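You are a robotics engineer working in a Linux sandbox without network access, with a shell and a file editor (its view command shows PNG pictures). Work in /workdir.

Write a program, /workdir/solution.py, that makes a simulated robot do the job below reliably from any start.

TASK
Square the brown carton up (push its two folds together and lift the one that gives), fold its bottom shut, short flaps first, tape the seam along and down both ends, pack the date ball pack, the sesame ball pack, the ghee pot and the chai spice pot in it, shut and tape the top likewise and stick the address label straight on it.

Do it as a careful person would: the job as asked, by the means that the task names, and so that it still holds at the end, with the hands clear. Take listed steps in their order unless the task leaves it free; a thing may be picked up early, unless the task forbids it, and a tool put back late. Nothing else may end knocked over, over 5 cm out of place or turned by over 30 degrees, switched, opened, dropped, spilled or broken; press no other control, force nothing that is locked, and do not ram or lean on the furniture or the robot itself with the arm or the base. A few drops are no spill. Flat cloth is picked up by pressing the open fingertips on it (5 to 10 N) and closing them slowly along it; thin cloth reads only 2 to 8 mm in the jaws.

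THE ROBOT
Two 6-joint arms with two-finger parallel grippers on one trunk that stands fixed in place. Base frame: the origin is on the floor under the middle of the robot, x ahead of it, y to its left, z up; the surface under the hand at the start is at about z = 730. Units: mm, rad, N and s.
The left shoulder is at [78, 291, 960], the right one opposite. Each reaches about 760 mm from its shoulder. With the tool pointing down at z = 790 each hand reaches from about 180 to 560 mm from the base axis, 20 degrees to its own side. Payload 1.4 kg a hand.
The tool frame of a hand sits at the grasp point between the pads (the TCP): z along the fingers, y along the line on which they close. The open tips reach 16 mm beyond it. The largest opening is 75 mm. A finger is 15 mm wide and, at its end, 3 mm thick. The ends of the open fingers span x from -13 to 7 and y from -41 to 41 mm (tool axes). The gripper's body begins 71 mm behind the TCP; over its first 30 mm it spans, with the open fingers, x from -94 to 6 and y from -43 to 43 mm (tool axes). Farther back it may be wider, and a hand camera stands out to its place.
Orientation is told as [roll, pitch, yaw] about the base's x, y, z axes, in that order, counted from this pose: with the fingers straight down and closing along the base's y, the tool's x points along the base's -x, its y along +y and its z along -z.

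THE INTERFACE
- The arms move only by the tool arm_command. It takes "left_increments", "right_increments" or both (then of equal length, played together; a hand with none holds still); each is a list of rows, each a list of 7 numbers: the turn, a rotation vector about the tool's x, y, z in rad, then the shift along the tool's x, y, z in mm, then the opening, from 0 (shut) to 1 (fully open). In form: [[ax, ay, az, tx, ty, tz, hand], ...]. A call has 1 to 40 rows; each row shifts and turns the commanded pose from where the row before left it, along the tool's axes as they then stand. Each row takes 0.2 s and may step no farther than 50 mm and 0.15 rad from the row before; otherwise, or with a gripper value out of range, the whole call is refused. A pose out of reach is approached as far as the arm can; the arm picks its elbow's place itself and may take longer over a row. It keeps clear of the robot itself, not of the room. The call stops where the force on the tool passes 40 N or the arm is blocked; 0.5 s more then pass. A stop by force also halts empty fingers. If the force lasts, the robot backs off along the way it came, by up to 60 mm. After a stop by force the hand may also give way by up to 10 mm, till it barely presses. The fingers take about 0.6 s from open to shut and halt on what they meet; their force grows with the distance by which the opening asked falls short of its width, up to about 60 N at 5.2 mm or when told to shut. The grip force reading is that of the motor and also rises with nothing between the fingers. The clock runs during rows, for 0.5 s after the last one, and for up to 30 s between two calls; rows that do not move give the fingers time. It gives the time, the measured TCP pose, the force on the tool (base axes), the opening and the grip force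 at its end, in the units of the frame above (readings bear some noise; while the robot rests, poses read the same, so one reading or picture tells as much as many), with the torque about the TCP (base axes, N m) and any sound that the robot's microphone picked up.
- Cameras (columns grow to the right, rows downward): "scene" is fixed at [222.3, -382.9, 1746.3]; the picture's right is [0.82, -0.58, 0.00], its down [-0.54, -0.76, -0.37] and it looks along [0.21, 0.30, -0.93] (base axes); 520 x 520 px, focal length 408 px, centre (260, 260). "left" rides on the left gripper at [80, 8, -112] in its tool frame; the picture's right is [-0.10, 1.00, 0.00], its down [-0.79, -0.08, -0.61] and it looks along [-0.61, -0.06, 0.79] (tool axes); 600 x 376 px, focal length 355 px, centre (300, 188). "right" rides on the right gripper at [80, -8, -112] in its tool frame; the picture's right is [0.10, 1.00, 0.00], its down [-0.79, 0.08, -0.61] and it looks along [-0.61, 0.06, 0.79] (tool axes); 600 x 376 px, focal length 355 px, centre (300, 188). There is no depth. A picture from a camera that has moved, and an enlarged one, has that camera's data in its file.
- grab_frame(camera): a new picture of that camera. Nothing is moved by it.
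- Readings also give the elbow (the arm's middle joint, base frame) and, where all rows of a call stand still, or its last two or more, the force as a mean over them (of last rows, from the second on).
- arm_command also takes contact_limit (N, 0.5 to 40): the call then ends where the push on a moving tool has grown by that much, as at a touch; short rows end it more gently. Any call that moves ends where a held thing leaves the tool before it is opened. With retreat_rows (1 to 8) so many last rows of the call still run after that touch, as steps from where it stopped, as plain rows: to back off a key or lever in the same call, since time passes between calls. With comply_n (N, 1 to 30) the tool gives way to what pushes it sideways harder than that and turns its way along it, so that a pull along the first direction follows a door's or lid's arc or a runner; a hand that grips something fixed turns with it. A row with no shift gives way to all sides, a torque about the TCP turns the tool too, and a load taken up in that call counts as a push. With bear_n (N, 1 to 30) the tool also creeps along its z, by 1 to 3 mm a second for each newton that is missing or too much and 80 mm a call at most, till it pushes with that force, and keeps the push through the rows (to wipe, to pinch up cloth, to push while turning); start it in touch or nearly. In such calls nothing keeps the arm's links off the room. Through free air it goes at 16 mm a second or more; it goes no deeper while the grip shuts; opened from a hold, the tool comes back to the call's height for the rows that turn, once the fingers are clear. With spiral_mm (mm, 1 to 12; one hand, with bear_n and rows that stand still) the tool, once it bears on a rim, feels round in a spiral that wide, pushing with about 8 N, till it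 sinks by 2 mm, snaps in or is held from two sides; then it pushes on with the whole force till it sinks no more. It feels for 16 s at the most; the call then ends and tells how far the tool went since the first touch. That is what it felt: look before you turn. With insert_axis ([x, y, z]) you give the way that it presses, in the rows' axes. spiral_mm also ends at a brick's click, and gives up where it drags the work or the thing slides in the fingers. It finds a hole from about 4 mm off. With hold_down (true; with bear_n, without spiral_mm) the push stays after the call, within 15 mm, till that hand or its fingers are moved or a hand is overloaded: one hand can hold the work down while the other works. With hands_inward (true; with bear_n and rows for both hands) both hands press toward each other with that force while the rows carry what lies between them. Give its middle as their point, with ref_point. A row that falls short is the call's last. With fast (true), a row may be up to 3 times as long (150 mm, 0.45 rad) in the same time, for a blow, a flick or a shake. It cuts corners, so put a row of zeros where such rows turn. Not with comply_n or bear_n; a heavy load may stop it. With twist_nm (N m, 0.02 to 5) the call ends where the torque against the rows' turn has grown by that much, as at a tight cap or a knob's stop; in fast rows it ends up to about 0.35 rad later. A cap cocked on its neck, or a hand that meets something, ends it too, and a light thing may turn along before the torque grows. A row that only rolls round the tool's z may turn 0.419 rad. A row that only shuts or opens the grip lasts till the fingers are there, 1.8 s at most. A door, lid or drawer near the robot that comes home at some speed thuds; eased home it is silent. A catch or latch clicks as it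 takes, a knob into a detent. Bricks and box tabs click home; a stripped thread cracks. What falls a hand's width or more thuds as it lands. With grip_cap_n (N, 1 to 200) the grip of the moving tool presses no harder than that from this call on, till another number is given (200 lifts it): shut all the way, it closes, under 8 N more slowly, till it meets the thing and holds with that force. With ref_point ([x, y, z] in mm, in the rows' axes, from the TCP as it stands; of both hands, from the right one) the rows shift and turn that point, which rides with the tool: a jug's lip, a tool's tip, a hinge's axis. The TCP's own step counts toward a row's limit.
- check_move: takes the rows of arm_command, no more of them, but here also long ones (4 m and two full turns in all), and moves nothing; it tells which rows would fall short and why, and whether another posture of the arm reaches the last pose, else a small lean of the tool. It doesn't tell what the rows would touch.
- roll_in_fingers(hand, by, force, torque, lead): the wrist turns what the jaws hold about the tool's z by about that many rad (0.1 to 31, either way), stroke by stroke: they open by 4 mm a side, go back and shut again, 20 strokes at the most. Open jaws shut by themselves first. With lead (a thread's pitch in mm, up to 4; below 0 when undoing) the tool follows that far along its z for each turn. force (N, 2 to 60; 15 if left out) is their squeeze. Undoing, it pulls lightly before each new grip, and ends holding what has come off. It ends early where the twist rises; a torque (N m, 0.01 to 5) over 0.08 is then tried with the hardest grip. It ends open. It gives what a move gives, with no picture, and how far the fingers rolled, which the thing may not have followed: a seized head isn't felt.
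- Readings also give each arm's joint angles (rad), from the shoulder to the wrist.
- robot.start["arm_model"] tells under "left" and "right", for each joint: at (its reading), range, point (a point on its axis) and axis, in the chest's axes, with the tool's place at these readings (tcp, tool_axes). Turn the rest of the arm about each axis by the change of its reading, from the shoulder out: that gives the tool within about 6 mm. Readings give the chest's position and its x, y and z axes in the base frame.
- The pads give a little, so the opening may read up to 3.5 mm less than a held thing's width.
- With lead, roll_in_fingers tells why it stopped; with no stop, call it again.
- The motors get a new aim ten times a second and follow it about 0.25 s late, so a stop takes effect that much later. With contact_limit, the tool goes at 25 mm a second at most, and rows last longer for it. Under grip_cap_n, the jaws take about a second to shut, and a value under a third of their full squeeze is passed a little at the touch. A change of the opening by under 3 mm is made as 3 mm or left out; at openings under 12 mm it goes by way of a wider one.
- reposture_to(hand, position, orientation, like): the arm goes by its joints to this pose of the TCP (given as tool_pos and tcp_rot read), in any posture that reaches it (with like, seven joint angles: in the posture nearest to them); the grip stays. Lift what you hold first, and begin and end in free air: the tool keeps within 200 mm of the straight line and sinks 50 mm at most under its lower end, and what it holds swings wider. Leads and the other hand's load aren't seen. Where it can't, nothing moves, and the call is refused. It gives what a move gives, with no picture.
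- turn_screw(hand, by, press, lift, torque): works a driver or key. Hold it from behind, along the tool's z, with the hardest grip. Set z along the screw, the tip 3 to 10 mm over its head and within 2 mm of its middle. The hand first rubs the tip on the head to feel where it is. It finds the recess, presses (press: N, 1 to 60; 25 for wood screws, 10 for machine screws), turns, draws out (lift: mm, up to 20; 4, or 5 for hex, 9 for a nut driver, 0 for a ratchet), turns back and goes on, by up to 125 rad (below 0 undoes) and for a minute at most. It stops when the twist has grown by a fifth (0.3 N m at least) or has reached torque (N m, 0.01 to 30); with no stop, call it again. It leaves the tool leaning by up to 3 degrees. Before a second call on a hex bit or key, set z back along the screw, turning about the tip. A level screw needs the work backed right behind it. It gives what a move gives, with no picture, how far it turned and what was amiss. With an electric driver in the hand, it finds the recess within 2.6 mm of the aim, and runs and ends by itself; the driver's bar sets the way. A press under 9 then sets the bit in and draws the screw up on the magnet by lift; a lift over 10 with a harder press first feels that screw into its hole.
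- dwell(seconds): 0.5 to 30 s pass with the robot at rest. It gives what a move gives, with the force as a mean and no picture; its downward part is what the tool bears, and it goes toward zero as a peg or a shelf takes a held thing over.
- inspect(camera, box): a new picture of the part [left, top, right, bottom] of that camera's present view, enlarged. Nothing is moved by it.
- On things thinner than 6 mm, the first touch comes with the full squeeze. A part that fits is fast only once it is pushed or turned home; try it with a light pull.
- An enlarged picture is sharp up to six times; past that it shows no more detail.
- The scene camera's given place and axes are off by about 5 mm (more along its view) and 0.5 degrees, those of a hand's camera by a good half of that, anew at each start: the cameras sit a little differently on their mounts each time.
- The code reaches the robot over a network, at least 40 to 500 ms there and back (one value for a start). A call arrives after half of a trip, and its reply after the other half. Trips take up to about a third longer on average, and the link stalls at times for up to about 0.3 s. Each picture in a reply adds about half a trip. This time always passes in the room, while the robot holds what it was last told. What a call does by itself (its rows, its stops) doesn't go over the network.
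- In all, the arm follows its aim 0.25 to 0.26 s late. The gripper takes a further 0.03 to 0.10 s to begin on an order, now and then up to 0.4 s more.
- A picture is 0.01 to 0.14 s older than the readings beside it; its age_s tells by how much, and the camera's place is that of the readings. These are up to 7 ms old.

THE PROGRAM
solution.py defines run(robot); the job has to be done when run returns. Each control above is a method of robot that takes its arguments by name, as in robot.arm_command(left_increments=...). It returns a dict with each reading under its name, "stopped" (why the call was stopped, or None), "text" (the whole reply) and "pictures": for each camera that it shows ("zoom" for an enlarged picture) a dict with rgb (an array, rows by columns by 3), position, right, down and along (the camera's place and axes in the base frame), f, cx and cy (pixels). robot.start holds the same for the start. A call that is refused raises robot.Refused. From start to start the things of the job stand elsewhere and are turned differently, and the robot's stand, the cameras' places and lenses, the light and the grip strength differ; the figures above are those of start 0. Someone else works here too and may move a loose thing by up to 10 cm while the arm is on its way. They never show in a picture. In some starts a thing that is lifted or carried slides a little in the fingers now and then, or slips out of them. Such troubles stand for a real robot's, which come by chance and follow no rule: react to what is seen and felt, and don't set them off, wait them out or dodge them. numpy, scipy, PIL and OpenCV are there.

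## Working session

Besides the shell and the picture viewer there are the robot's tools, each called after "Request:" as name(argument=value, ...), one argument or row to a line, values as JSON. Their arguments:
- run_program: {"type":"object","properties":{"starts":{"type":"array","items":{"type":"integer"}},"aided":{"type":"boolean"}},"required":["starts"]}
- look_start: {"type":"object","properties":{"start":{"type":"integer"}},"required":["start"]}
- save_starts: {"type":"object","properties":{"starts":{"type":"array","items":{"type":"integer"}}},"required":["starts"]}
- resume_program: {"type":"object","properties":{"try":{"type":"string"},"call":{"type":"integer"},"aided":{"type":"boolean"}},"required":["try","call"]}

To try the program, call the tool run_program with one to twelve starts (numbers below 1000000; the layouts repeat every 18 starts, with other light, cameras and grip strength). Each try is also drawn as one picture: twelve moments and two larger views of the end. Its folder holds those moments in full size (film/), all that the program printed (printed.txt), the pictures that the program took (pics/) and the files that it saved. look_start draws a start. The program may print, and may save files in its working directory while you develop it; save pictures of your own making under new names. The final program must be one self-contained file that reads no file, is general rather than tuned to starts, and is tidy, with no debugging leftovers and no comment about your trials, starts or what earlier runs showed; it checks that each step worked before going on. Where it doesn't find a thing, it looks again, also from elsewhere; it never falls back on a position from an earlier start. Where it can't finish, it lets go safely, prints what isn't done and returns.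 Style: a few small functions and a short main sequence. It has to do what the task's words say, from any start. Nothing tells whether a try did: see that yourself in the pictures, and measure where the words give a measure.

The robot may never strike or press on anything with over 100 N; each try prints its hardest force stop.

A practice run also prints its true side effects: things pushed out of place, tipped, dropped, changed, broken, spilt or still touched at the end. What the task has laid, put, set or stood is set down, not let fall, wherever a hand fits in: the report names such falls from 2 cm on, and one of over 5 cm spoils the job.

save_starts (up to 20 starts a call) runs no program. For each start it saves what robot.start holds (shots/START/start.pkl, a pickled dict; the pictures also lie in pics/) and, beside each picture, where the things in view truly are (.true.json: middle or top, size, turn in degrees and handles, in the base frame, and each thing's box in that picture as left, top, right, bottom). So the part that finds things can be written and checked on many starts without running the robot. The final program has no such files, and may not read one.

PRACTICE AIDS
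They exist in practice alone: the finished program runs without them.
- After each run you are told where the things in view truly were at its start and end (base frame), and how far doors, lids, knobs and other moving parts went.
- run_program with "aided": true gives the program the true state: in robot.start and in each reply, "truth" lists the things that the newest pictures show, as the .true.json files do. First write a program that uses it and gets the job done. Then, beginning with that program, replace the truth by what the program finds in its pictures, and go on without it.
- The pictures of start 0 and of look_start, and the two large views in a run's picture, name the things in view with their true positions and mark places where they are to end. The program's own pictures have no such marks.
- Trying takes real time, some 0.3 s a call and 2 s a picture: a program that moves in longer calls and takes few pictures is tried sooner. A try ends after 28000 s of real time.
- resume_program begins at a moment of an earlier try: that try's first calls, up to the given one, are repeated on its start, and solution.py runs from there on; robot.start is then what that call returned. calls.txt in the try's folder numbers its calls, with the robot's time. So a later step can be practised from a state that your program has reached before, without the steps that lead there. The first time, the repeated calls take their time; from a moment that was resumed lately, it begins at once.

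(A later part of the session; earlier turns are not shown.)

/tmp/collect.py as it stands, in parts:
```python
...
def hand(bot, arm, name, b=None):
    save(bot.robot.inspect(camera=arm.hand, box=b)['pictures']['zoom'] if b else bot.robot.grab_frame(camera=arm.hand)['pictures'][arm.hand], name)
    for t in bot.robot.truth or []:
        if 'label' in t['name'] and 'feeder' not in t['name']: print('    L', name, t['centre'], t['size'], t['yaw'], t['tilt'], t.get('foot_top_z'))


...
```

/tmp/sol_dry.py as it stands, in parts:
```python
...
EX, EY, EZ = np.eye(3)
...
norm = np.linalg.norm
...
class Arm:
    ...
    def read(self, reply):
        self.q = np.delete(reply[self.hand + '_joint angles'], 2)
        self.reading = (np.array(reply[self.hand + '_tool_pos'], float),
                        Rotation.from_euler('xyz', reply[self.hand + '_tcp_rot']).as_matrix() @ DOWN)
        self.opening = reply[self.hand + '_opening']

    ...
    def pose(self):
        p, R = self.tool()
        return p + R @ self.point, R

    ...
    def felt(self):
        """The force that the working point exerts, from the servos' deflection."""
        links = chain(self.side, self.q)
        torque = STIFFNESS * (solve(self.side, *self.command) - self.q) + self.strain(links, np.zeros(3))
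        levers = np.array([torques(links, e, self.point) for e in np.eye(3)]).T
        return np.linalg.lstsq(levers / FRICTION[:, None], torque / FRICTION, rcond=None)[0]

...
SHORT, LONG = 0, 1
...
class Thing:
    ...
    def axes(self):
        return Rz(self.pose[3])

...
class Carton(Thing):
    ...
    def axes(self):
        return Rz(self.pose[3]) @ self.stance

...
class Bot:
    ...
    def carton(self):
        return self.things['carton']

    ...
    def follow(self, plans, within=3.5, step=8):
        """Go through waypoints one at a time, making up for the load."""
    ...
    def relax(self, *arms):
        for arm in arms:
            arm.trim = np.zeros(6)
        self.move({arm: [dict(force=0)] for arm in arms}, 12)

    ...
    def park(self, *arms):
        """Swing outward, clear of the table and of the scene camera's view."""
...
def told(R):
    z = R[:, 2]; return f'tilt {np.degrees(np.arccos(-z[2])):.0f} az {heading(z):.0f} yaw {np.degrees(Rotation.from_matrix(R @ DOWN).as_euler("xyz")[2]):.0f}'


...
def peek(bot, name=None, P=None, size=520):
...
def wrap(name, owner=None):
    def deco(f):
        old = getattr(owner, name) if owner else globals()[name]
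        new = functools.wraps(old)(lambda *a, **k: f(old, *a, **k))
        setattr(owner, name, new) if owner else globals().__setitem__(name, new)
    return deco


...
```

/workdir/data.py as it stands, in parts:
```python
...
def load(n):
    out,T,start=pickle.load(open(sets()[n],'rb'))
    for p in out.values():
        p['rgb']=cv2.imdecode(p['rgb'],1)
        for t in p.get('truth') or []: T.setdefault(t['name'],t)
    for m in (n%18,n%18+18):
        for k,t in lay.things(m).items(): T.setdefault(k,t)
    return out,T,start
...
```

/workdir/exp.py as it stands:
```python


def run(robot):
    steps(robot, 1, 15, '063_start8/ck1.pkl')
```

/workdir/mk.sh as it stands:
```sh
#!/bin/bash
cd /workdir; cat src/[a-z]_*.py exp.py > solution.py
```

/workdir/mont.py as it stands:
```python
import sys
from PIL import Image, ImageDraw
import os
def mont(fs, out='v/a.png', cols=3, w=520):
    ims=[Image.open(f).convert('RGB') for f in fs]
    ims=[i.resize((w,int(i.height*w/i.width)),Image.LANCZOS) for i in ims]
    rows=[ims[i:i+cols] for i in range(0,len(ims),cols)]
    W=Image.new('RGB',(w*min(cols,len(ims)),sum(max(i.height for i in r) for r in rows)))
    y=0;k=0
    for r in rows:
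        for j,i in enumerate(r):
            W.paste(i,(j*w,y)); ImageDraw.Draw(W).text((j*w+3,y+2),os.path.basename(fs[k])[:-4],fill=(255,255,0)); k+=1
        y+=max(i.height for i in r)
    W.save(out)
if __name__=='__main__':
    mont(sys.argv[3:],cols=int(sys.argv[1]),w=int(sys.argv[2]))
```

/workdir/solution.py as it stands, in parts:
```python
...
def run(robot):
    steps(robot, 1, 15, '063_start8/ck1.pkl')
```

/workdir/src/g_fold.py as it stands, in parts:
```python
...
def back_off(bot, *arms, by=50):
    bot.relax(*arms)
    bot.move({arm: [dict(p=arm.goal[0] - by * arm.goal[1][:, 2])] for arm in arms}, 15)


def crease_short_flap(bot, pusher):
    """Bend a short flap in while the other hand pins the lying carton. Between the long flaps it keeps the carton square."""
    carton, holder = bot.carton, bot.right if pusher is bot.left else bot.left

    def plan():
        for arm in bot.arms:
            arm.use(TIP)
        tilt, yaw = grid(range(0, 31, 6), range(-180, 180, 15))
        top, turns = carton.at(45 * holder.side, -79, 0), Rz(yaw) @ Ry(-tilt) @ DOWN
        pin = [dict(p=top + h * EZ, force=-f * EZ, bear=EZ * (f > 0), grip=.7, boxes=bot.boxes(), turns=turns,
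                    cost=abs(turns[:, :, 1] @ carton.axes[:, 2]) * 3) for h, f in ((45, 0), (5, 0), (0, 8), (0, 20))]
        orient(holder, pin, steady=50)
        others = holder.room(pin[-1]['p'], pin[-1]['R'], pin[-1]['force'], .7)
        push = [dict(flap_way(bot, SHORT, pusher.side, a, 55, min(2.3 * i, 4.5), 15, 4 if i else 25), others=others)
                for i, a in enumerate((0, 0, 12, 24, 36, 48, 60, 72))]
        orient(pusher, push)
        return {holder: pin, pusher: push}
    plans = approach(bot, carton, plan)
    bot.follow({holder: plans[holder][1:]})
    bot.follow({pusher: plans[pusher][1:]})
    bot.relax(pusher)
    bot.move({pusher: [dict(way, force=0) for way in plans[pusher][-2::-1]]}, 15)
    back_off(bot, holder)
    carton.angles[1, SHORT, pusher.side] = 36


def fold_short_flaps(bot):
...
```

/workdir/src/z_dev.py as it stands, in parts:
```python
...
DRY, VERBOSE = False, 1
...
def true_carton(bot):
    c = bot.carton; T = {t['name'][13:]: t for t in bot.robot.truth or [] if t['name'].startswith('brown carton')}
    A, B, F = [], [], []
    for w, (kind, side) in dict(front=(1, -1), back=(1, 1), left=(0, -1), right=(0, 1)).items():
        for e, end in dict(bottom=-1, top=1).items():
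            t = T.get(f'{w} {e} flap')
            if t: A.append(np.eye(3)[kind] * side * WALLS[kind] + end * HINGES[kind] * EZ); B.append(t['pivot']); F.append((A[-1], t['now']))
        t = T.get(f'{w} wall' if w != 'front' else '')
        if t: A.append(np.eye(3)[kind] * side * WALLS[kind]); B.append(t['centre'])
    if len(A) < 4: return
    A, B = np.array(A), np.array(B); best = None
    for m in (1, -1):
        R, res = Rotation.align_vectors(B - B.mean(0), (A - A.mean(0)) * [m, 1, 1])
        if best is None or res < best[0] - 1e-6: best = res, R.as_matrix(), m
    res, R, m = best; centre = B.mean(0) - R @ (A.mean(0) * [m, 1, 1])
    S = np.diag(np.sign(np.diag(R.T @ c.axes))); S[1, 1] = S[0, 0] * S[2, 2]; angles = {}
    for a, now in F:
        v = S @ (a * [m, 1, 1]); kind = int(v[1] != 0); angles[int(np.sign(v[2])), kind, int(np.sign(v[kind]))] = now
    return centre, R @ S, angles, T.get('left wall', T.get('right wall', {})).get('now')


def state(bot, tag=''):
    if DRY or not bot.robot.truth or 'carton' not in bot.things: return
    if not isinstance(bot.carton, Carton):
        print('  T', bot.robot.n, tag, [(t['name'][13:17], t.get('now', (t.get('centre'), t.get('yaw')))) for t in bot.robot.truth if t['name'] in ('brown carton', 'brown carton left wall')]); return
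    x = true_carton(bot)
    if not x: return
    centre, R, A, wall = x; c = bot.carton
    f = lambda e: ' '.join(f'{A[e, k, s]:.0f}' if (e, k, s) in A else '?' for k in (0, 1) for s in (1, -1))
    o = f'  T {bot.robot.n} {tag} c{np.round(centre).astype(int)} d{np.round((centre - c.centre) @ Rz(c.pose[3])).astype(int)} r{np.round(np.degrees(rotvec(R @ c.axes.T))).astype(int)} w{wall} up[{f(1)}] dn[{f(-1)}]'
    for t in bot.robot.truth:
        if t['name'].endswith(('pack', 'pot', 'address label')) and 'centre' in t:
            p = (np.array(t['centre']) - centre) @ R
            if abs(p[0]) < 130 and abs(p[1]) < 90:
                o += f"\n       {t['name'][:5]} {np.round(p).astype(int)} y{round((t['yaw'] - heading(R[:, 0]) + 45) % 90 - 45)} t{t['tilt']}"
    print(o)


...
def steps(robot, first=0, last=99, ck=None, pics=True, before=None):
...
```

```bash
cd /workdir; cat > m.sh <<'EOF'
#!/bin/bash
# m.sh run[_startK] cols width names...
cd /workdir; d=$(ls -d runs/$1* | head -1); c=$2; w=$3; shift 3; f=""; for n in "$@"; do f="$f $(ls $d/$n.png $d/$n.jpg 2>/dev/null)"; done; python3 mont.py $c $w $f
EOF
./m.sh 065 2 700 fit157 s4 fit133 s3; sed -n 68,112p runs/065_start8/calls.txt | tr '\n' ';'; sed -n '/^def run/,$p' runs/031_start8/solution.py | head -40
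```

```text
68 186.1 s grab_frame;69 193.8 s arm_command;70 193.9 s grab_frame;71 200.3 s arm_command;72 201.5 s inspect;73 202.3 s inspect;74 203.2 s inspect;75 204.1 s inspect;76 205.1 s inspect;77 207.4 s inspect;78 209.8 s inspect;79 211.5 s inspect;80 212.2 s inspect;81 212.9 s inspect;82 216.6 s arm_command;83 221.3 s arm_command;84 222.2 s arm_command;85 223.1 s arm_command;86 223.2 s inspect;87 223.4 s grab_frame;88 223.6 s grab_frame;89 229.7 s arm_command;90 230.6 s arm_command;91 231.5 s arm_command;92 234.4 s arm_command;93 236.5 s arm_command;94 237.4 s arm_command;95 238.5 s arm_command;96 239.3 s arm_command;97 240.2 s arm_command;98 241.6 s arm_command;99 242.8 s arm_command;100 243.7 s arm_command;101 244.5 s arm_command;102 246.4 s arm_command;103 250.5 s arm_command;104 252.1 s arm_command;105 254.0 s arm_command;106 256.5 s arm_command;107 259.4 s arm_command;108 262.2 s arm_command;109 264.1 s arm_command;110 266.0 s arm_command;111 267.7 s arm_command;112 271.1 s arm_command;def run(robot):
    b = Bot(robot, OFF8); b.restore('/workdir/runs/030_start8/st47.pkl'); l, r = b.L, b.R
    e1 = Rz(78) @ EX; up = Rz(168) @ EX; m = np.array([387, -124.5, 809.]); c = m + 50.5 * up
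    G = [TABLE, box([376, 231, 757], (170, 270, 54), Rz(-153)), box([400, -520, 760], (320, 130, 70))]
    def fold(a, s):
        P = lambda t: flap(c + 112 * s * e1 - 4 * up - 15 * ez, s * e1, t, 55, up, 2)
        b.play({a: [dict(p=P(t), F=-np.interp(t, (0, 15), (0, 4.5)) * normal(s * e1, t, up)) for t in (0, 15, 30, 45, 60, 75)]}, step=5); b.show(a); look(b)
        b.play({a: [dict(p=P(t), F=0) for t in (60, 40, 20, 0)] + [dict(p=P(0) + 30 * s * e1), dict(p=P(0) + 45 * s * e1 + 130 * ez)]}, step=15); look(b)
    fold(l, 1); lift_off(b, r, 60); b.go(r, [300, -330, 980])
    top = m - 0 * e1 + 79 * ez
    press_on(b, l, top, Rz(-45) @ Ry(-20) @ R0, 22); b.show(l)
    P = lambda t: flap(c - 112 * e1 - 4 * up - 15 * ez, -e1, t, 55, up, 2)
    R = choose(r, [(P(t), G + handbox(l) + carton(c, e1, (0, t), up=up)) for t in (0, 35, 70)])
    b.go(r, P(0) - 45 * e1 + 120 * ez, R, 0); b.go(r, P(0) - 25 * e1); b.settle(r); b.show(r)
    fold(r, -1); lift_off(b, l, 60); b.keep()
    S = ((l, 1), (r, -1)); G = Rz(-12); P = m + 36 * up
    for a, s in S: a.use([3, -3 * s, 16])
    b.play({a: [dict(p=P + 160 * s * e1 + 150 * ez, R=G @ Rz(8 * s) @ Rx(-35 * s) @ Ry(-15) @ R0, g=0), dict(p=P + 135 * s * e1)] for a, s in S}); b.settle(l, r)
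    def at(P, f, w=114): return {a: [dict(p=P + w * s * e1, F=-f * s * e1)] for a, s in S}
    b.play(at(P, 0), step=4); b.play(at(P, 5), step=3); b.show(l); b.show(r); b.keep()
    for dz in (30, 60, 100):
        b.play(at(P + dz * ez + 0.2 * dz * EX, 5), step=6); look(b)
    b.play(at(P + 100 * ez + 20 * EX, 3), step=6); look(b, name='h'); b.keep()
```

View /workdir/v/a.png

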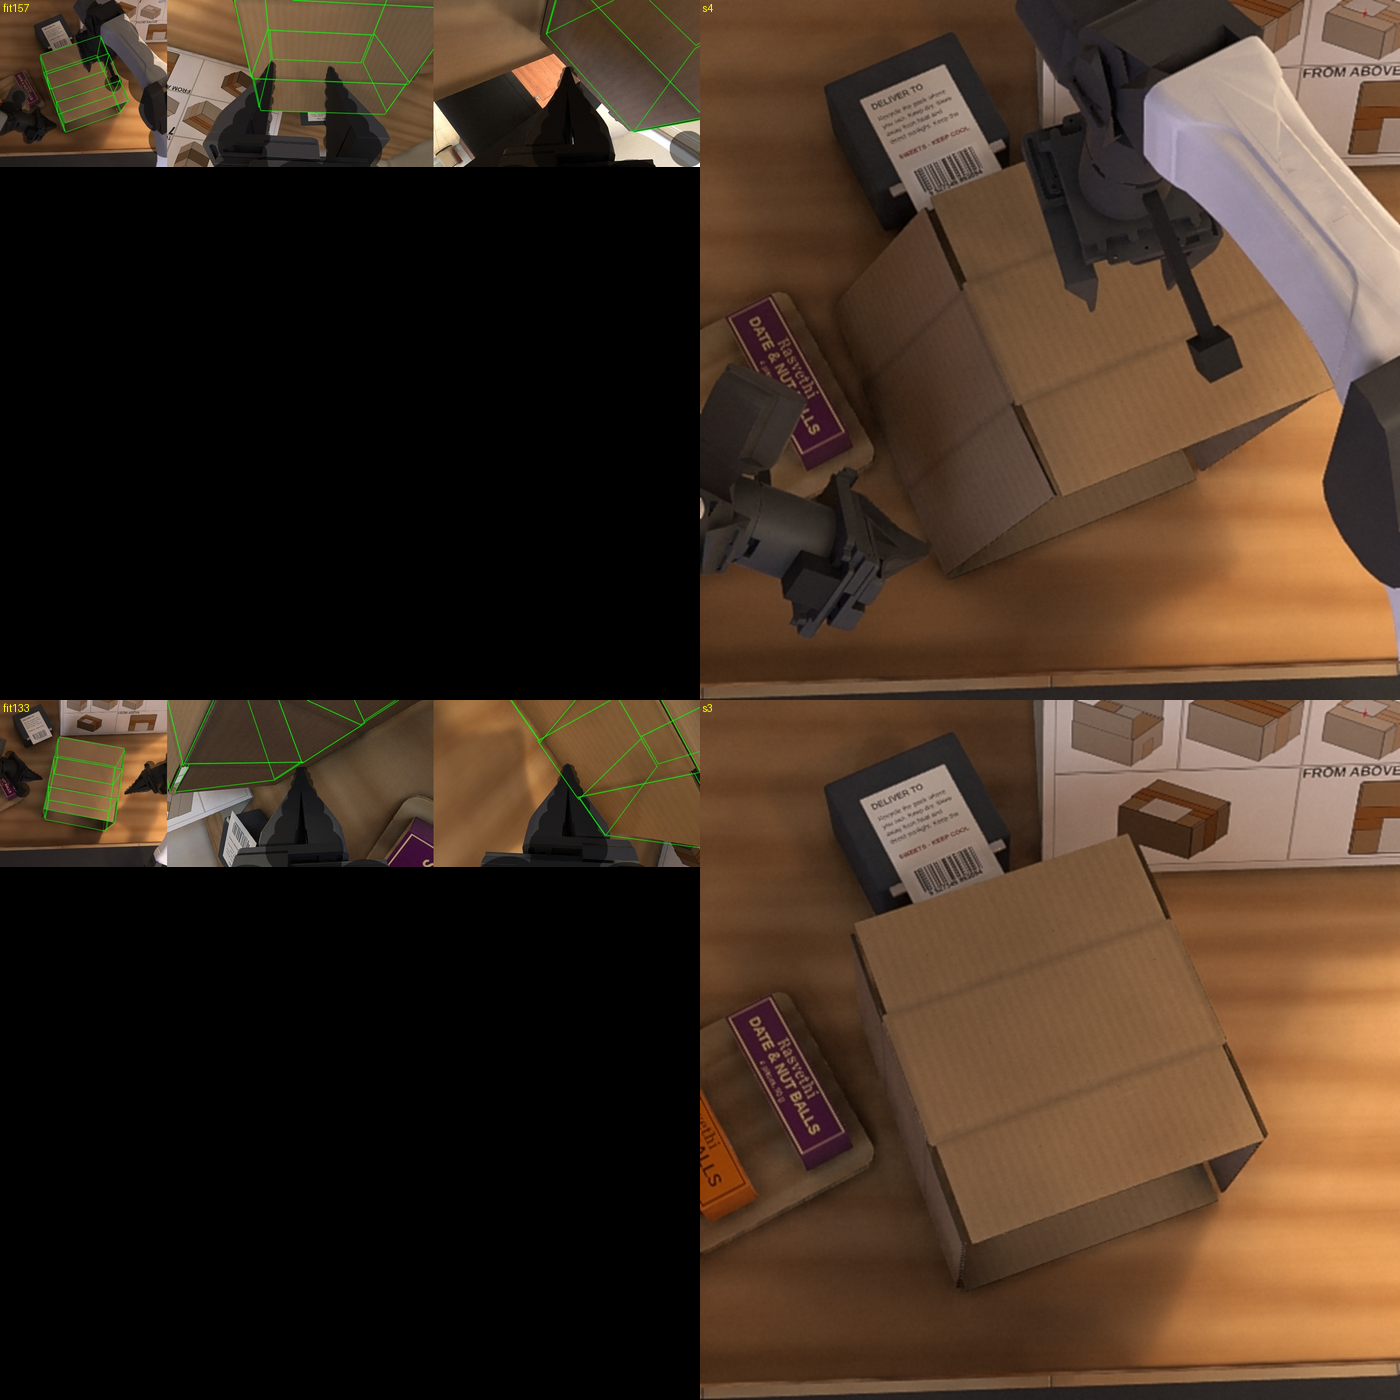

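```bash
cd /workdir; python3 - <<'EOF'
s=open('src/g_fold.py').read()
s=s.replace("""    bot.follow({pusher: plans[pusher][1:]})
    bot.relax(pusher)
""","""    pin, along = plans[holder][-1], pusher.side * carton.axes[:, 0]
    bot.follow({pusher: plans[pusher][1:], holder: [dict(p=pin['p'] + 6 * along, force=pin['force'] - .4 * (way['force'] @ along) * along, bear=EZ)
                                                    for way in plans[pusher][1:]]})
    bot.relax(pusher)
""")
s=s.replace("""    back_off(bot, holder)
    carton.angles[1, SHORT, pusher.side] = 36
""","""    back_off(bot, holder)
    carton.angles[1, SHORT, pusher.side] = 36
    bot.park()
""")
s=s.replace("min(2.3 * i, 4.5), 15, 4 if i else 25)","min(2.3 * i, 4.5), 20, 4 if i else 25)")
s=s.replace("((45, 0), (5, 0), (0, 8), (0, 20))","((45, 0), (5, 0), (0, 8), (0, 18))")
open('src/g_fold.py','w').write(s)
s=open('src/z_dev.py').read()
s=s.replace("if abs(p[0]) < 130 and abs(p[1]) < 90:","if abs(p[0]) < 130 and abs(p[1]) < 90 and abs(p[2]) < 100:")
s=s.replace("    if len(A) < 4: return\n","    if len(A) < 4 or np.linalg.svd(np.array(A) - np.mean(A, 0))[1][1] < 20: return\n")
s=s.replace("if best is None or res < best[0] - 1e-6: best = res, R.as_matrix(), m","res += .01 * norm(B.mean(0) - R.apply(A.mean(0) * [m, 1, 1]) - c.centre)\n        if best is None or res < best[0] - 1e-6: best = res, R.as_matrix(), m")
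open('src/z_dev.py','w').write(s)
EOF
cat > r.sh <<'EOF'
#!/bin/bash
# r.sh run first last [verbose] [extra-file]: resume from a step
cd /workdir; d=$(basename $(ls -d runs/$1* | head -1))
{ echo; echo; [ -n "$5" ] && cat $5; echo "def run(robot):"; echo "    global VERBOSE"; echo "    VERBOSE = ${4:-1}"; echo "    steps(robot, 0, $3, '$d/ck$2.pkl', before=globals().get('before'))"; } > exp.py; ./mk.sh
python3 - <<E
import pickletools,pickle,sys,types
class U(pickle.Unpickler):
    def find_class(s,m,n): return type(n,(),{}) if m=='sol' else super().find_class(m,n)
print('$d', U(open('runs/$d/ck$2.pkl','rb')).load()[1])
E
EOF
chmod +x r.sh; ./r.sh 065 4 15; cat /tmp/dry_all.txt; pgrep -af dry.py
```

```text
065_start8 150
```

Request:
resume_program(
  try="065_start8",
  call=150,
  aided=true,
)

```text
start 8: the program ran to its end; ended at 813 s after 186 calls; force stops 0; side effects: none; picture: runs/066_start8/film.png
truly, at the start (base frame, mm): brown carton middle [397.0, -88.0, 732.0], turned -104.0 degrees; date ball pack middle [422.0, 142.0, 761.0], turned -153.0 degrees; brown carton inside top [354.0, -77.0, 808.0], turned -104.0 degrees; sesame ball pack middle [383.0, 217.0, 761.0], turned -153.0 degrees; ghee pot middle [380.0, 322.0, 763.0], turned -153.0 degrees; chai spice pot middle [300.0, 281.0, 761.0], turned -153.0 degrees; address label middle [612.0, 22.0, 805.0], turned -66.0 degrees; order board middle [376.0, 231.0, 736.0], turned -153.0 degrees; brown carton front bottom flap middle [311.0, -66.0, 732.0], turned to 0.0 degrees (shut 90.0, open 0.0); brown carton left bottom flap middle [323.0, -33.0, 738.0], turned to 0.0 degrees (shut 90.0, open 0.0); brown carton left wall middle [405.0, -54.0, 738.0], turned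 to 2.0 degrees (shut 90.0, open 0.0); brown carton back bottom flap middle [273.0, -211.0, 741.0], turned to 0.0 degrees (shut 90.0, open 0.0); brown carton back wall middle [360.0, -233.0, 741.0], turned to 178.0 degrees (shut 90.0, open 0.0); brown carton left top flap middle [488.0, -75.0, 738.0], turned to 0.0 degrees (shut 90.0, open 0.0); brown carton front top flap middle [483.0, -110.0, 732.0], turned to 0.0 degrees (shut 90.0, open 0.0); brown carton back top flap middle [446.0, -255.0, 741.0], turned to 0.0 degrees (shut 90.0, open 0.0)
truly, at the end (base frame, mm): date ball pack middle [422.0, 142.0, 761.0], turned -153.0 degrees; sesame ball pack middle [364.0, 251.0, 761.0], turned -152.0 degrees; ghee pot middle [380.0, 322.0, 763.0], turned -153.0 degrees; chai spice pot middle [300.0, 281.0, 761.0], turned -153.0 degrees; address label middle [612.0, 22.0, 805.0], turned -66.0 degrees; order board middle [376.0, 231.0, 736.0], turned -153.0 degrees; brown carton left wall middle [340.0, 61.0, 809.0], turned to 86.8 degrees (shut 90.0, open 0.0); brown carton left top flap middle [422.0, 82.0, 809.0], turned to 1.1 degrees (shut 90.0, open 0.0); brown carton left bottom flap middle [271.0, 19.0, 808.0], turned to 37.9 degrees (shut 90.0, open 0.0)
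truly, parts that move: brown carton front bottom flap turns from 90 (shut) to 0 (open) degrees: 0 at the start, -1 to 0.1 on the way, -0.3 at the end; brown carton left bottom flap turns from 90 (shut) to 0 (open) degrees: 0 at the start, 0 to 77.8 on the way, 37.9 at the end; brown carton left wall turns from 90 (shut) to 0 (open) degrees: 2 at the start, 2 to 135 on the way, 86.8 at the end; brown carton back bottom flap turns from 90 (shut) to 0 (open) degrees: 0 at the start, -3.2 to 0 on the way, -0.9 at the end; brown carton back wall turns from 90 (shut) to 0 (open) degrees: 178 at the start, 45 to 178 on the way, 93.2 at the end; brown carton left top flap turns from 90 (shut) to 0 (open) degrees: 0 at the start, 0 to 4.4 on the way, 1.1 at the end; brown carton front top flap turns from 90 (shut) to 0 (open) degrees: 0 at the start, 0 to 1.1 on the way, 1 at the end; brown carton back top flap turns from 90 (shut) to 0 (open) degrees: 0 at the start, -0.2 to 3.4 on the way, 1.5 at the end
T 248 s6 c[368 -47 807] d[ -5  31 -49] r[ 24 -87  -1] w86.8 up[38 ? ? ?] dn[1 ? ? ?]
  see 253 tape g sure 2.0 [ 390 -495  759    1] moved [ 0 -1  0  2]
  !! 261 stopped in row 3 (right hand): the held thing left the tool; the commanded pose is now the measured one
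#7 turn gun @248 t569 cpu 3 m 0.34 s 999 g 34 
  T 271 s7 c[368 -46 809] d[ -5  32 -47] r[ 23 -87   0] w86.8 up[38 32 ? ?] dn[1 -1 ? ?]
  see 278 carton sure 0.9 [325 -52 856 106] moved [-72 -18   0   1] NOT FOUND
  T 278  c[368 -48 809] d[ -6  32 -47] r[ 23 -87   0] w86.8 up[38 32 ? -1] dn[1 -1 1 2]
  see 282 carton sure 1.2 [307 -58 856 105] moved [-90 -24   0   1]
  see 290 carton sure 0.7 [307 -58 856 105] moved [ 0 -1  0  0] NOT FOUND
  T 290  c[369 -48 809] d[ -7 -62 -47] r[-22  87   0] w86.8 up[1 -1 2 ?] dn[38 32 -1 -0]
  see 294 carton sure 0.8 [ 236 -266  856   89] moved [ -72 -208    0  -17] NOT FOUND
  see 297 carton sure 0.9 [326 -53 856 104] moved [19  4  0 -1] NOT FOUND
  T 297  c[368 -47 808] d[ -6 -61 -48] r[-22  87   1] w86.8 up[1 -1 2 1] dn[38 ? -1 ?]
  see 301 carton sure 0.9 [398 -34 856 104] moved [90 23  0 -2] NOT FOUND
  T 301  c[368 -47 808] d[ -6 -62 -48] r[ 24 -87  -1] w86.8 up[38 32 -0 -1] dn[1 ? 1 2]
  see 304 carton sure 0.4 [ 235 -266  856   89] moved [ -72 -208    0  -16] NOT FOUND
  T 304  c[369 -48 809] d[ -7 -62 -47] r[-22  87   0] w86.8 up[1 -1 2 ?] dn[38 32 -1 -0]
  see 307 carton sure 0.7 [ 237 -266  856   90] moved [ -70 -208    0  -16] NOT FOUND
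  T 307  c[369 -48 809] d[ -7 -62 -47] r[-22  87   0] w86.8 up[1 -1 2 ?] dn[38 32 -1 -0]
  see 311 carton sure 1.1 [325 -53 856 105] moved [18  4  0  0]
  T 311  c[368 -47 808] d[ -6 -43 -48] r[ 24 -87  -2] w86.8 up[38 32 -0 -1] dn[1 ? 1 2]
  see 319 carton sure 0.8 [307 -58 856 105] moved [-18  -6   0   0] NOT FOUND
  T 319  c[369 -48 809] d[ -6 -43 -47] r[-23  87   0] w86.8 up[1 -1 2 ?] dn[38 32 -1 -0]
  see 323 carton sure 1.3 [324 -53 856 105] moved [0 0 0 0]
  see 331 carton sure 0.7 [308 -58 856 105] moved [-17  -5   0   0] NOT FOUND
  T 331  c[369 -48 809] d[ -6 -44 -47] r[-22  87   0] w86.8 up[1 -1 2 ?] dn[38 32 -1 -0]
  see 335 carton sure 1.3 [324 -53 856 106] moved [0 0 0 0]
  FAILED the carton does not stay in its place ['fold_short_flaps:1230', 'approach:846']
    335  l [283.8 404.8 966.6] e [ 1.8  1.3 -3.4] [-0.1  0.1 -0.3] F [-0.2 -0.4  2.5] o 0.0
    335  r [ -30.5 -529.   968.2] e [ 1.2 -1.8 -1.8] [ 0.4 -0.3  0.5] F [-0.   0.1  1.2] o 0.0
#8 fold the short flaps @271 t810 cpu 75 m 0.18 s 999 g 22
```

```bash
cd /workdir; head -22 runs/066_start8/printed.txt | cut -c1-170; ls runs/066_start8/; ./m.sh 066 3 460 s4 s5 s6
```

```text
  see 157 carton sure 2.0 [404 -68 809 108] moved [0 0 0 0]
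  T 157  c[409 -60 809] d[ 5 -8  0] r[1 0 0] w86.9 up[0 -0 0 0] dn[? -0 ? -0]
#4 crease left @150 t413 cpu 5 m 0.16 s -5l[319 -31 789] g 26 
  see 190 carton sure 1.5 [404 -68 809 107] moved [ 0  0  0 -1]
  T 190  c[411 -61 808] d[ 4 -9 -1] r[1 1 1] w86.0 up[39 -0 0 0] dn[1 ? ? -0]
#5 crease right @183 t465 cpu 6 m 0.25 s 2 g 21 
  T 211 s5 c[412 -61 806] d[ 4 -9 -3] r[2 1 1] w84.9 up[38 ? ? ?] dn[1 ? ? ?]
  see 218 carton sure 1.4 [406 -70 809 107] moved [ 2 -3  0  0]
  T 218  c[412 -62 809] d[ 6 -9  0] r[1 1 1] w84.9 up[38 32 -1 -1] dn[1 -0 ? ?]
  see 247 carton sure 1.0 [398 -34 856 104] moved [-42  26   0 -26]
  T 247  c[368 -47 807] d[ -5  31 -49] r[ 24 -87  -1] w86.8 up[38 ? ? ?] dn[1 ? ? ?]
#6 stand up @211 t531 cpu 14 m 0.20 s 8 g 23 
  T 248 s6 c[368 -47 807] d[ -5  31 -49] r[ 24 -87  -1] w86.8 up[38 ? ? ?] dn[1 ? ? ?]
  see 253 tape g sure 2.0 [ 390 -495  759    1] moved [ 0 -1  0  2]
  !! 261 stopped in row 3 (right hand): the held thing left the tool; the commanded pose is now the measured one
#7 turn gun @248 t569 cpu 3 m 0.34 s 999 g 34 
  T 271 s7 c[368 -46 809] d[ -5  32 -47] r[ 23 -87   0] w86.8 up[38 32 ? ?] dn[1 -1 ? ?]
  see 278 carton sure 0.9 [325 -52 856 106] moved [-72 -18   0   1] NOT FOUND
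  T 278  c[368 -48 809] d[ -6  32 -47] r[ 23 -87   0] w86.8 up[38 32 ? -1] dn[1 -1 1 2]
  see 282 carton sure 1.2 [307 -58 856 105] moved [-90 -24   0   1]
  see 290 carton sure 0.7 [307 -58 856 105] moved [ 0 -1  0  0] NOT FOUND
  T 290  c[369 -48 809] d[ -7 -62 -47] r[-22  87   0] w86.8 up[1 -1 2 ?] dn[38 32 -1 -0]
calls.txt
ck4.pkl
ck5.pkl
ck6.pkl
ck7.pkl
ck8.pkl
film
film.png
fit157.jpg
fit190.jpg
fit218.jpg
fit247.jpg
fit253.jpg
fit278.jpg
fit282.jpg
fit290.jpg
fit294.jpg
fit297.jpg
fit301.jpg
fit304.jpg
fit307.jpg
fit311.jpg
fit319.jpg
fit323.jpg
fit331.jpg
fit335.jpg
pics
printed.txt
s4.png
s5.png
s6.png
s7.png
s8.png
solution.py
```

View /workdir/runs/066_start8/film.png

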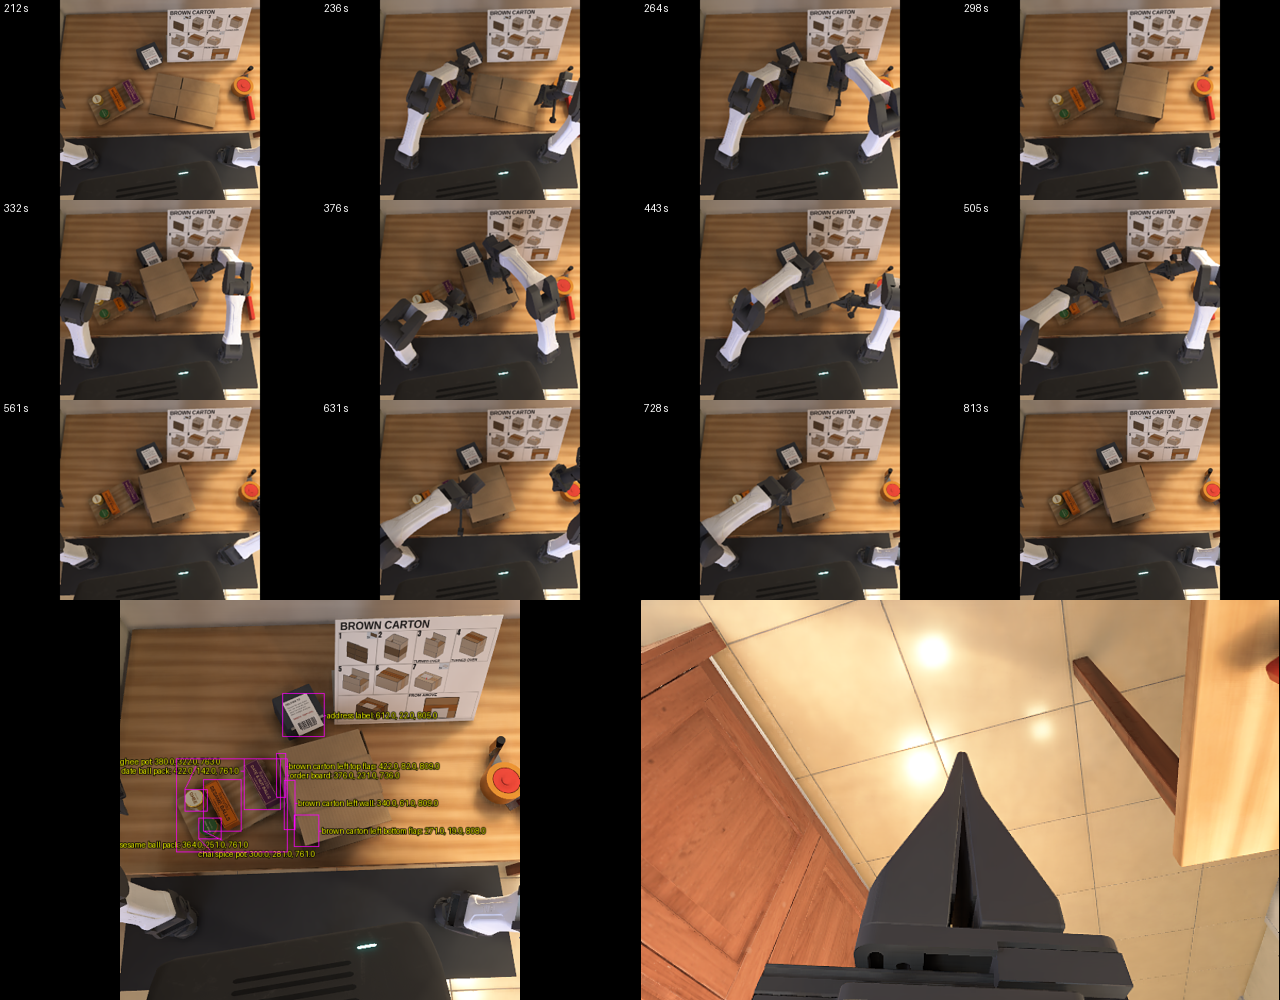

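```bash
cd /workdir; cat > /tmp/x.py <<'EOF'
@wrap('follow', Bot)
def _(old, bot, plans, *a, **k):
    for i, ways in enumerate(zip(*plans.values())):
        n = bot.robot.n
        old(bot, {arm: [w] for arm, w in zip(plans, ways)}, *a, **k)
        for arm in plans:
            p = arm.pose()[0]; print('   ', bot.robot.n - n, arm.hand[0], np.round(p).astype(int), 'e', np.round(p - arm.goal[0]).astype(int), 'F', np.round(arm.felt()).astype(int), told(arm.goal[1]), end='')
        print(); peek(bot, f'q{bot.robot.n}', size=460)


EOF
./r.sh 066 6 6 1 /tmp/x.py; cat /tmp/dry_all.txt
```

```text
066_start8 211
```

Request:
resume_program(
  try="066_start8",
  call=211,
  aided=true,
)

```text
start 8: the program ran to its end; ended at 535 s after 48 calls; force stops 0; side effects: none; picture: runs/067_start8/film.png
truly, at the start (base frame, mm): brown carton middle [397.0, -88.0, 732.0], turned -104.0 degrees; date ball pack middle [422.0, 142.0, 761.0], turned -153.0 degrees; brown carton inside top [354.0, -77.0, 808.0], turned -104.0 degrees; sesame ball pack middle [383.0, 217.0, 761.0], turned -153.0 degrees; ghee pot middle [380.0, 322.0, 763.0], turned -153.0 degrees; chai spice pot middle [300.0, 281.0, 761.0], turned -153.0 degrees; address label middle [612.0, 22.0, 805.0], turned -66.0 degrees; order board middle [376.0, 231.0, 736.0], turned -153.0 degrees; brown carton front bottom flap middle [311.0, -66.0, 732.0], turned to 0.0 degrees (shut 90.0, open 0.0); brown carton left bottom flap middle [323.0, -33.0, 738.0], turned to 0.0 degrees (shut 90.0, open 0.0); brown carton left wall middle [405.0, -54.0, 738.0], turned to 2.0 degrees (shut 90.0, open 0.0); brown carton back bottom flap middle [273.0, -211.0, 741.0], turned to 0.0 degrees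 (shut 90.0, open 0.0); brown carton back wall middle [360.0, -233.0, 741.0], turned to 178.0 degrees (shut 90.0, open 0.0); brown carton left top flap middle [488.0, -75.0, 738.0], turned to 0.0 degrees (shut 90.0, open 0.0); brown carton front top flap middle [483.0, -110.0, 732.0], turned to 0.0 degrees (shut 90.0, open 0.0); brown carton back top flap middle [446.0, -255.0, 741.0], turned to 0.0 degrees (shut 90.0, open 0.0)
truly, at the end (base frame, mm): brown carton middle [360.0, -41.0, 732.0], turned -81.0 degrees; date ball pack middle [422.0, 142.0, 761.0], turned -153.0 degrees; sesame ball pack middle [364.0, 251.0, 761.0], turned -152.0 degrees; ghee pot middle [380.0, 322.0, 763.0], turned -153.0 degrees; chai spice pot middle [300.0, 281.0, 761.0], turned -153.0 degrees; address label middle [612.0, 22.0, 805.0], turned -66.0 degrees; order board middle [376.0, 231.0, 736.0], turned -153.0 degrees; brown carton left wall middle [342.0, 65.0, 809.0], turned to 86.8 degrees (shut 90.0, open 0.0); brown carton left top flap middle [426.0, 78.0, 809.0], turned to 1.1 degrees (shut 90.0, open 0.0); brown carton left bottom flap middle [270.0, 29.0, 807.0], turned to 37.9 degrees (shut 90.0, open 0.0)
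truly, parts that move: brown carton front bottom flap turns from 90 (shut) to 0 (open) degrees: 0 at the start, -1 to 0.1 on the way, -0.3 at the end; brown carton left bottom flap turns from 90 (shut) to 0 (open) degrees: 0 at the start, 0 to 77.8 on the way, 37.9 at the end; brown carton left wall turns from 90 (shut) to 0 (open) degrees: 2 at the start, 2 to 94.7 on the way, 86.8 at the end; brown carton back bottom flap turns from 90 (shut) to 0 (open) degrees: 0 at the start, -3.2 to 0 on the way, -1.1 at the end; brown carton back wall turns from 90 (shut) to 0 (open) degrees: 178 at the start, 85.3 to 178 on the way, 93.2 at the end; brown carton left top flap turns from 90 (shut) to 0 (open) degrees: 0 at the start, 0 to 1.2 on the way, 1.1 at the end; brown carton front top flap turns from 90 (shut) to 0 (open) degrees: 0 at the start, 0 to 0.9 on the way, 0.9 at the end; brown carton back top flap turns from 90 (shut) to 0 (open) degrees: 0 at the start, -0.2 to 3 on the way, 1.3 at the end
1 -0 ? ?]
    1 l [350  38 889] e [-1  1 -1] F [ 0 -1  2] tilt 42 az -60 yaw 53    1 r [ 418 -190  886] e [-1  0 -2] F [ 0  5 -1] tilt 63 az 92 yaw -93
  T 230 q229 c[401 -66 817] d[6 4 8] r[0 5 1] w85.5 up[38 32 -0 -1] dn[1 -0 ? -0]
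    3 l [358  29 920] e [ 4 -9  3] F [ 1 -2 -2] tilt 42 az -60 yaw 53    3 r [ 419 -179  917] e [-3  9  2] F [ 2  1 -1] tilt 63 az 92 yaw -93
  T 234 q233 c[384 -75 809] d[ 2 22  0] r[1 1 2] w85.5 up[38 32 ? -1] dn[1 -0 1 -0]
    1 l [364  27 917] e [  6 -10   1] F [ 1 -1 -1] tilt 42 az -60 yaw 53    1 r [ 450 -170  917] e [-5  9  2] F [ 1  2 -1] tilt 63 az 92 yaw -93
  T 236 q235 c[384 -75 809] d[ 2 22  0] r[1 1 2] w85.5 up[38 32 ? -1] dn[1 -0 1 -0]
    1 l [370  24 916] e [  6 -10   1] F [ 1 -1 -1] tilt 42 az -60 yaw 53    1 r [ 482 -156  915] e [-5 11  1] F [0 0 0] tilt 63 az 92 yaw -93
  T 238 q237 c[384 -75 809] d[ 2 22  0] r[1 1 2] w85.5 up[38 32 ? -1] dn[1 -0 1 -0]
    1 l [381  21 916] e [11 -9  2] F [ 1 -1  0] tilt 42 az -60 yaw 53    1 r [ 512 -143  914] e [-6 10  2] F [1 1 0] tilt 63 az 92 yaw -93
  T 240 q239 c[385 -76 809] d[ 1 22  0] r[1 0 1] w85.5 up[38 32 ? -1] dn[1 -0 ? -0]
    1 l [378  22 895] e [ 8 -8 -3] F [0 0 0] tilt 42 az -60 yaw 53    1 r [ 513 -145  898] e [-5  8  2] F [ 3  2 -1] tilt 63 az 92 yaw -93
  T 242 q241 c[384 -75 809] d[ 2 22  0] r[1 1 2] w85.5 up[38 32 ? -1] dn[1 -0 1 -0]
    3 l [379  19 888] e [  8 -11   2] F [ 0 -1 -2] tilt 42 az -60 yaw 53    3 r [ 513 -146  888] e [-5  8  3] F [-1  0 -1] tilt 63 az 92 yaw -93
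  T 246 q245 c[385 -76 809] d[ 1 22  0] r[1 1 2] w84.8 up[38 32 ? -1] dn[1 -0 1 3]
    4 l [372  29 889] e [ 2 -2  3] F [-1  1 -3] tilt 42 az -60 yaw 53    4 r [ 519 -155  884] e [ 0 -1 -1] F [0 0 0] tilt 63 az 92 yaw -93
  T 251 q250 c[382 -70 809] d[ 8 22  0] r[0 0 1] w89.5 up[38 32 ? -1] dn[1 -0 1 1]
    2 l [354  51 888] e [ 2 -1  2] F [-2  1 -4] tilt 42 az -60 yaw 53    2 r [ 536 -175  885] e [0 1 0] F [1 0 0] tilt 63 az 92 yaw -93
  T 254 q253 c[372 -57 814] d[23 28  5] r[-4 -1  3] w94.7 up[38 32 ? -1] dn[1 -0 ? 1]
  see 257 carton sure 0.7 [503  -1 856 116] moved [ 63  59   0 -14] NOT FOUND
  T 257  c[361 -45 807] d[ 63  51 -49] r[ 39 -82 -25] w86.8 up[38 ? ? ?] dn[1 ? ? ?]
  see 258 carton sure 1.1 [352 130 856 118] moved [-88 190   0 -12]
  T 258  c[361 -45 807] d[-159   75  -49] r[ 30 -85 -15] w86.8 up[38 ? ? ?] dn[1 ? ? ?]
#6 stand up @211 t532 cpu 17 m 0.20 s 8 g 23 
  T 259 s6 c[361 -45 807] d[-159   75  -49] r[ 30 -85 -15] w86.8 up[38 ? ? ?] dn[1 ? ? ?]
END 7 @ 259
```

```bash
cd /workdir; head -14 runs/067_start8/printed.txt | cut -c1-170; ls runs/067_start8/q*|tr '\n' ' '; ./m.sh 067 3 460 q223 q225 q227 q229 q233 q239; cat runs/031_start8/printed.txt | tail -12 | cut -c1-160;  sed -n '/^def run/,$p' runs/034_start8/solution.py | head -40
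```

```text
  see 218 carton sure 1.4 [406 -70 809 107] moved [ 2 -3  0  0]
  T 218  c[412 -62 809] d[ 6 -9  0] r[1 1 1] w84.9 up[38 32 -1 -1] dn[1 -0 ? ?]
    2 l [339  39 806] e [1 0 1] F [ 1 -2 -2] tilt 42 az -60 yaw 53    2 r [ 409 -199  802] e [-1 -1 -1] F [1 1 0] tilt 63 az 92 yaw -93
  T 221 q220 c[413 -63 809] d[ 5 -8  0] r[1 1 1] w84.9 up[38 32 -1 -1] dn[1 -0 0 ?]
    1 l [340  34 806] e [1 1 1] F [ 3 -7 -3] tilt 42 az -60 yaw 53    1 r [ 407 -193  802] e [-1  0 -1] F [-1  4  0] tilt 63 az 92 yaw -93
  T 223 q222 c[413 -67 809] d[ 1 -8  0] r[1 1 2] w84.9 up[38 32 -1 -1] dn[1 -0 0 ?]
    2 l [341  36 832] e [-2  1 -1] F [ 1 -3  1] tilt 42 az -60 yaw 53    2 r [ 410 -192  833] e [-1  0  2] F [0 5 0] tilt 63 az 92 yaw -93
  T 226 q225 c[414 -66 820] d[ 2 -9 11] r[-1  6  2] w85.3 up[38 32 -0 -1] dn[1 -0 ? -0]
    1 l [347  37 859] e [ 0  1 -2] F [ 0 -1  3] tilt 42 az -60 yaw 53    1 r [ 415 -191  857] e [ 0 -1 -2] F [ 0  6 -1] tilt 63 az 92 yaw -93
  T 228 q227 c[418 -65 841] d[  2 -13  32] r[-4 16  3] w85.3 up[38 32 -0 -1] dn[1 -0 ? ?]
    1 l [350  38 889] e [-1  1 -1] F [ 0 -1  2] tilt 42 az -60 yaw 53    1 r [ 418 -190  886] e [-1  0 -2] F [ 0  5 -1] tilt 63 az 92 yaw -93
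  T 230 q229 c[401 -66 817] d[6 4 8] r[0 5 1] w85.5 up[38 32 -0 -1] dn[1 -0 ? -0]
    3 l [358  29 920] e [ 4 -9  3] F [ 1 -2 -2] tilt 42 az -60 yaw 53    3 r [ 419 -179  917] e [-3  9  2] F [ 2  1 -1] tilt 63 az 92 yaw -93
  T 234 q233 c[384 -75 809] d[ 2 22  0] r[1 1 2] w85.5 up[38 32 ? -1] dn[1 -0 1 -0]
runs/067_start8/q220.png runs/067_start8/q222.png runs/067_start8/q225.png runs/067_start8/q227.png runs/067_start8/q229.png runs/067_start8/q233.png runs/067_start8/q235.png runs/067_start8/q237.png runs/067_start8/q239.png runs/067_start8/q241.png runs/067_start8/q245.png runs/067_start8/q250.png runs/067_start8/q253.png   File "solution.py", line 132, in go
    s.play({a: [{k: v for k, v in dict(p=p, R=R, g=g, F=F).items() if v is not None}]}, **kw)
    ~~~~~~^^^^^^^^^^^^^^^^^^^^^^^^^^^^^^^^^^^^^^^^^^^^^^^^^^^^^^^^^^^^^^^^^^^^^^^^^^^^^^^^^^^
  File "solution.py", line 112, in play
    c = a.aim(p, R, F)
  File "solution.py", line 96, in aim
    m, q = s.motor(p, R, F)
           ~~~~~~~^^^^^^^^^
  File "solution.py", line 93, in motor
    if q is None: raise ValueError(f'unreachable {s.h} {p}')
                  ^^^^^^^^^^^^^^^^^^^^^^^^^^^^^^^^^^^^^^^^^^
ValueError: unreachable left [ 387.  -124.5  948. ]
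def run(robot):
    b = Bot(robot, OFF8); b.restore('/workdir/runs/030_start8/st47.pkl'); l, r = b.L, b.R
    e1 = Rz(78) @ EX; up = Rz(168) @ EX; m = np.array([387, -124.5, 809.]); c = m + 50.5 * up
    G = [TABLE, box([376, 231, 757], (170, 270, 54), Rz(-153)), box([400, -520, 760], (320, 130, 70))]
    def fold(a, s):
        P = lambda t: flap(c + 112 * s * e1 - 4 * up - 15 * ez, s * e1, t, 55, up, 2)
        b.play({a: [dict(p=P(t), F=-np.interp(t, (0, 15), (0, 4.5)) * normal(s * e1, t, up)) for t in (0, 15, 30, 45, 60, 72)]}, step=5); b.show(a); look(b)
        b.play({a: [dict(p=P(t), F=0) for t in (60, 40, 20, 0)] + [dict(p=P(0) + 30 * s * e1), dict(p=P(0) + 45 * s * e1 + 130 * ez)]}, step=15)
    fold(l, 1); lift_off(b, r, 60); b.go(r, [300, -330, 980])
    top = m + 35 * e1 + 84 * ez
    press_on(b, l, top, Rz(-50) @ Ry(-20) @ R0, 22); b.show(l)
    P = lambda t: flap(c - 112 * e1 - 4 * up - 15 * ez, -e1, t, 55, up, 2)
    R = choose(r, [(P(t), G + handbox(l) + carton(c, e1, (0, t), up=up)) for t in (0, 35, 70)])
    b.go(r, P(0) - 45 * e1 + 120 * ez, R, 0); b.go(r, P(0) - 25 * e1); b.settle(r); b.show(r)
    fold(r, -1); lift_off(b, l, 40); look(b); b.keep()
    m = np.array(TR['brown carton']['centre']) + 77 * ez; yaw = TR['brown carton']['yaw']; e1 = Rz(yaw + 180) @ EX; up = Rz(yaw + 270) @ EX
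    S = ((l, 1), (r, -1)); G = Rz(yaw + 90); P = m + 36 * up
    for a, s in S: a.use([3, -3 * s, 16])
    b.play({a: [dict(p=P + 160 * s * e1 + 150 * ez, R=G @ Rz(8 * s) @ Rx(-35 * s) @ Ry(-15) @ R0, g=0), dict(p=P + 135 * s * e1)] for a, s in S}); b.settle(l, r)
    def at(P, f, w=114): return {a: [dict(p=P + w * s * e1, F=-f * s * e1)] for a, s in S}
    b.play(at(P, 0), step=4); b.play(at(P, 5), step=3); b.show(l); b.show(r); b.keep()
    for dz in (30, 60, 100):
        b.play(at(P + dz * ez + 0.1 * dz * EX, 5), step=6); look(b)
    b.play(at(P + 100 * ez + 10 * EX, 3), step=6); look(b, name='h'); b.keep()
```

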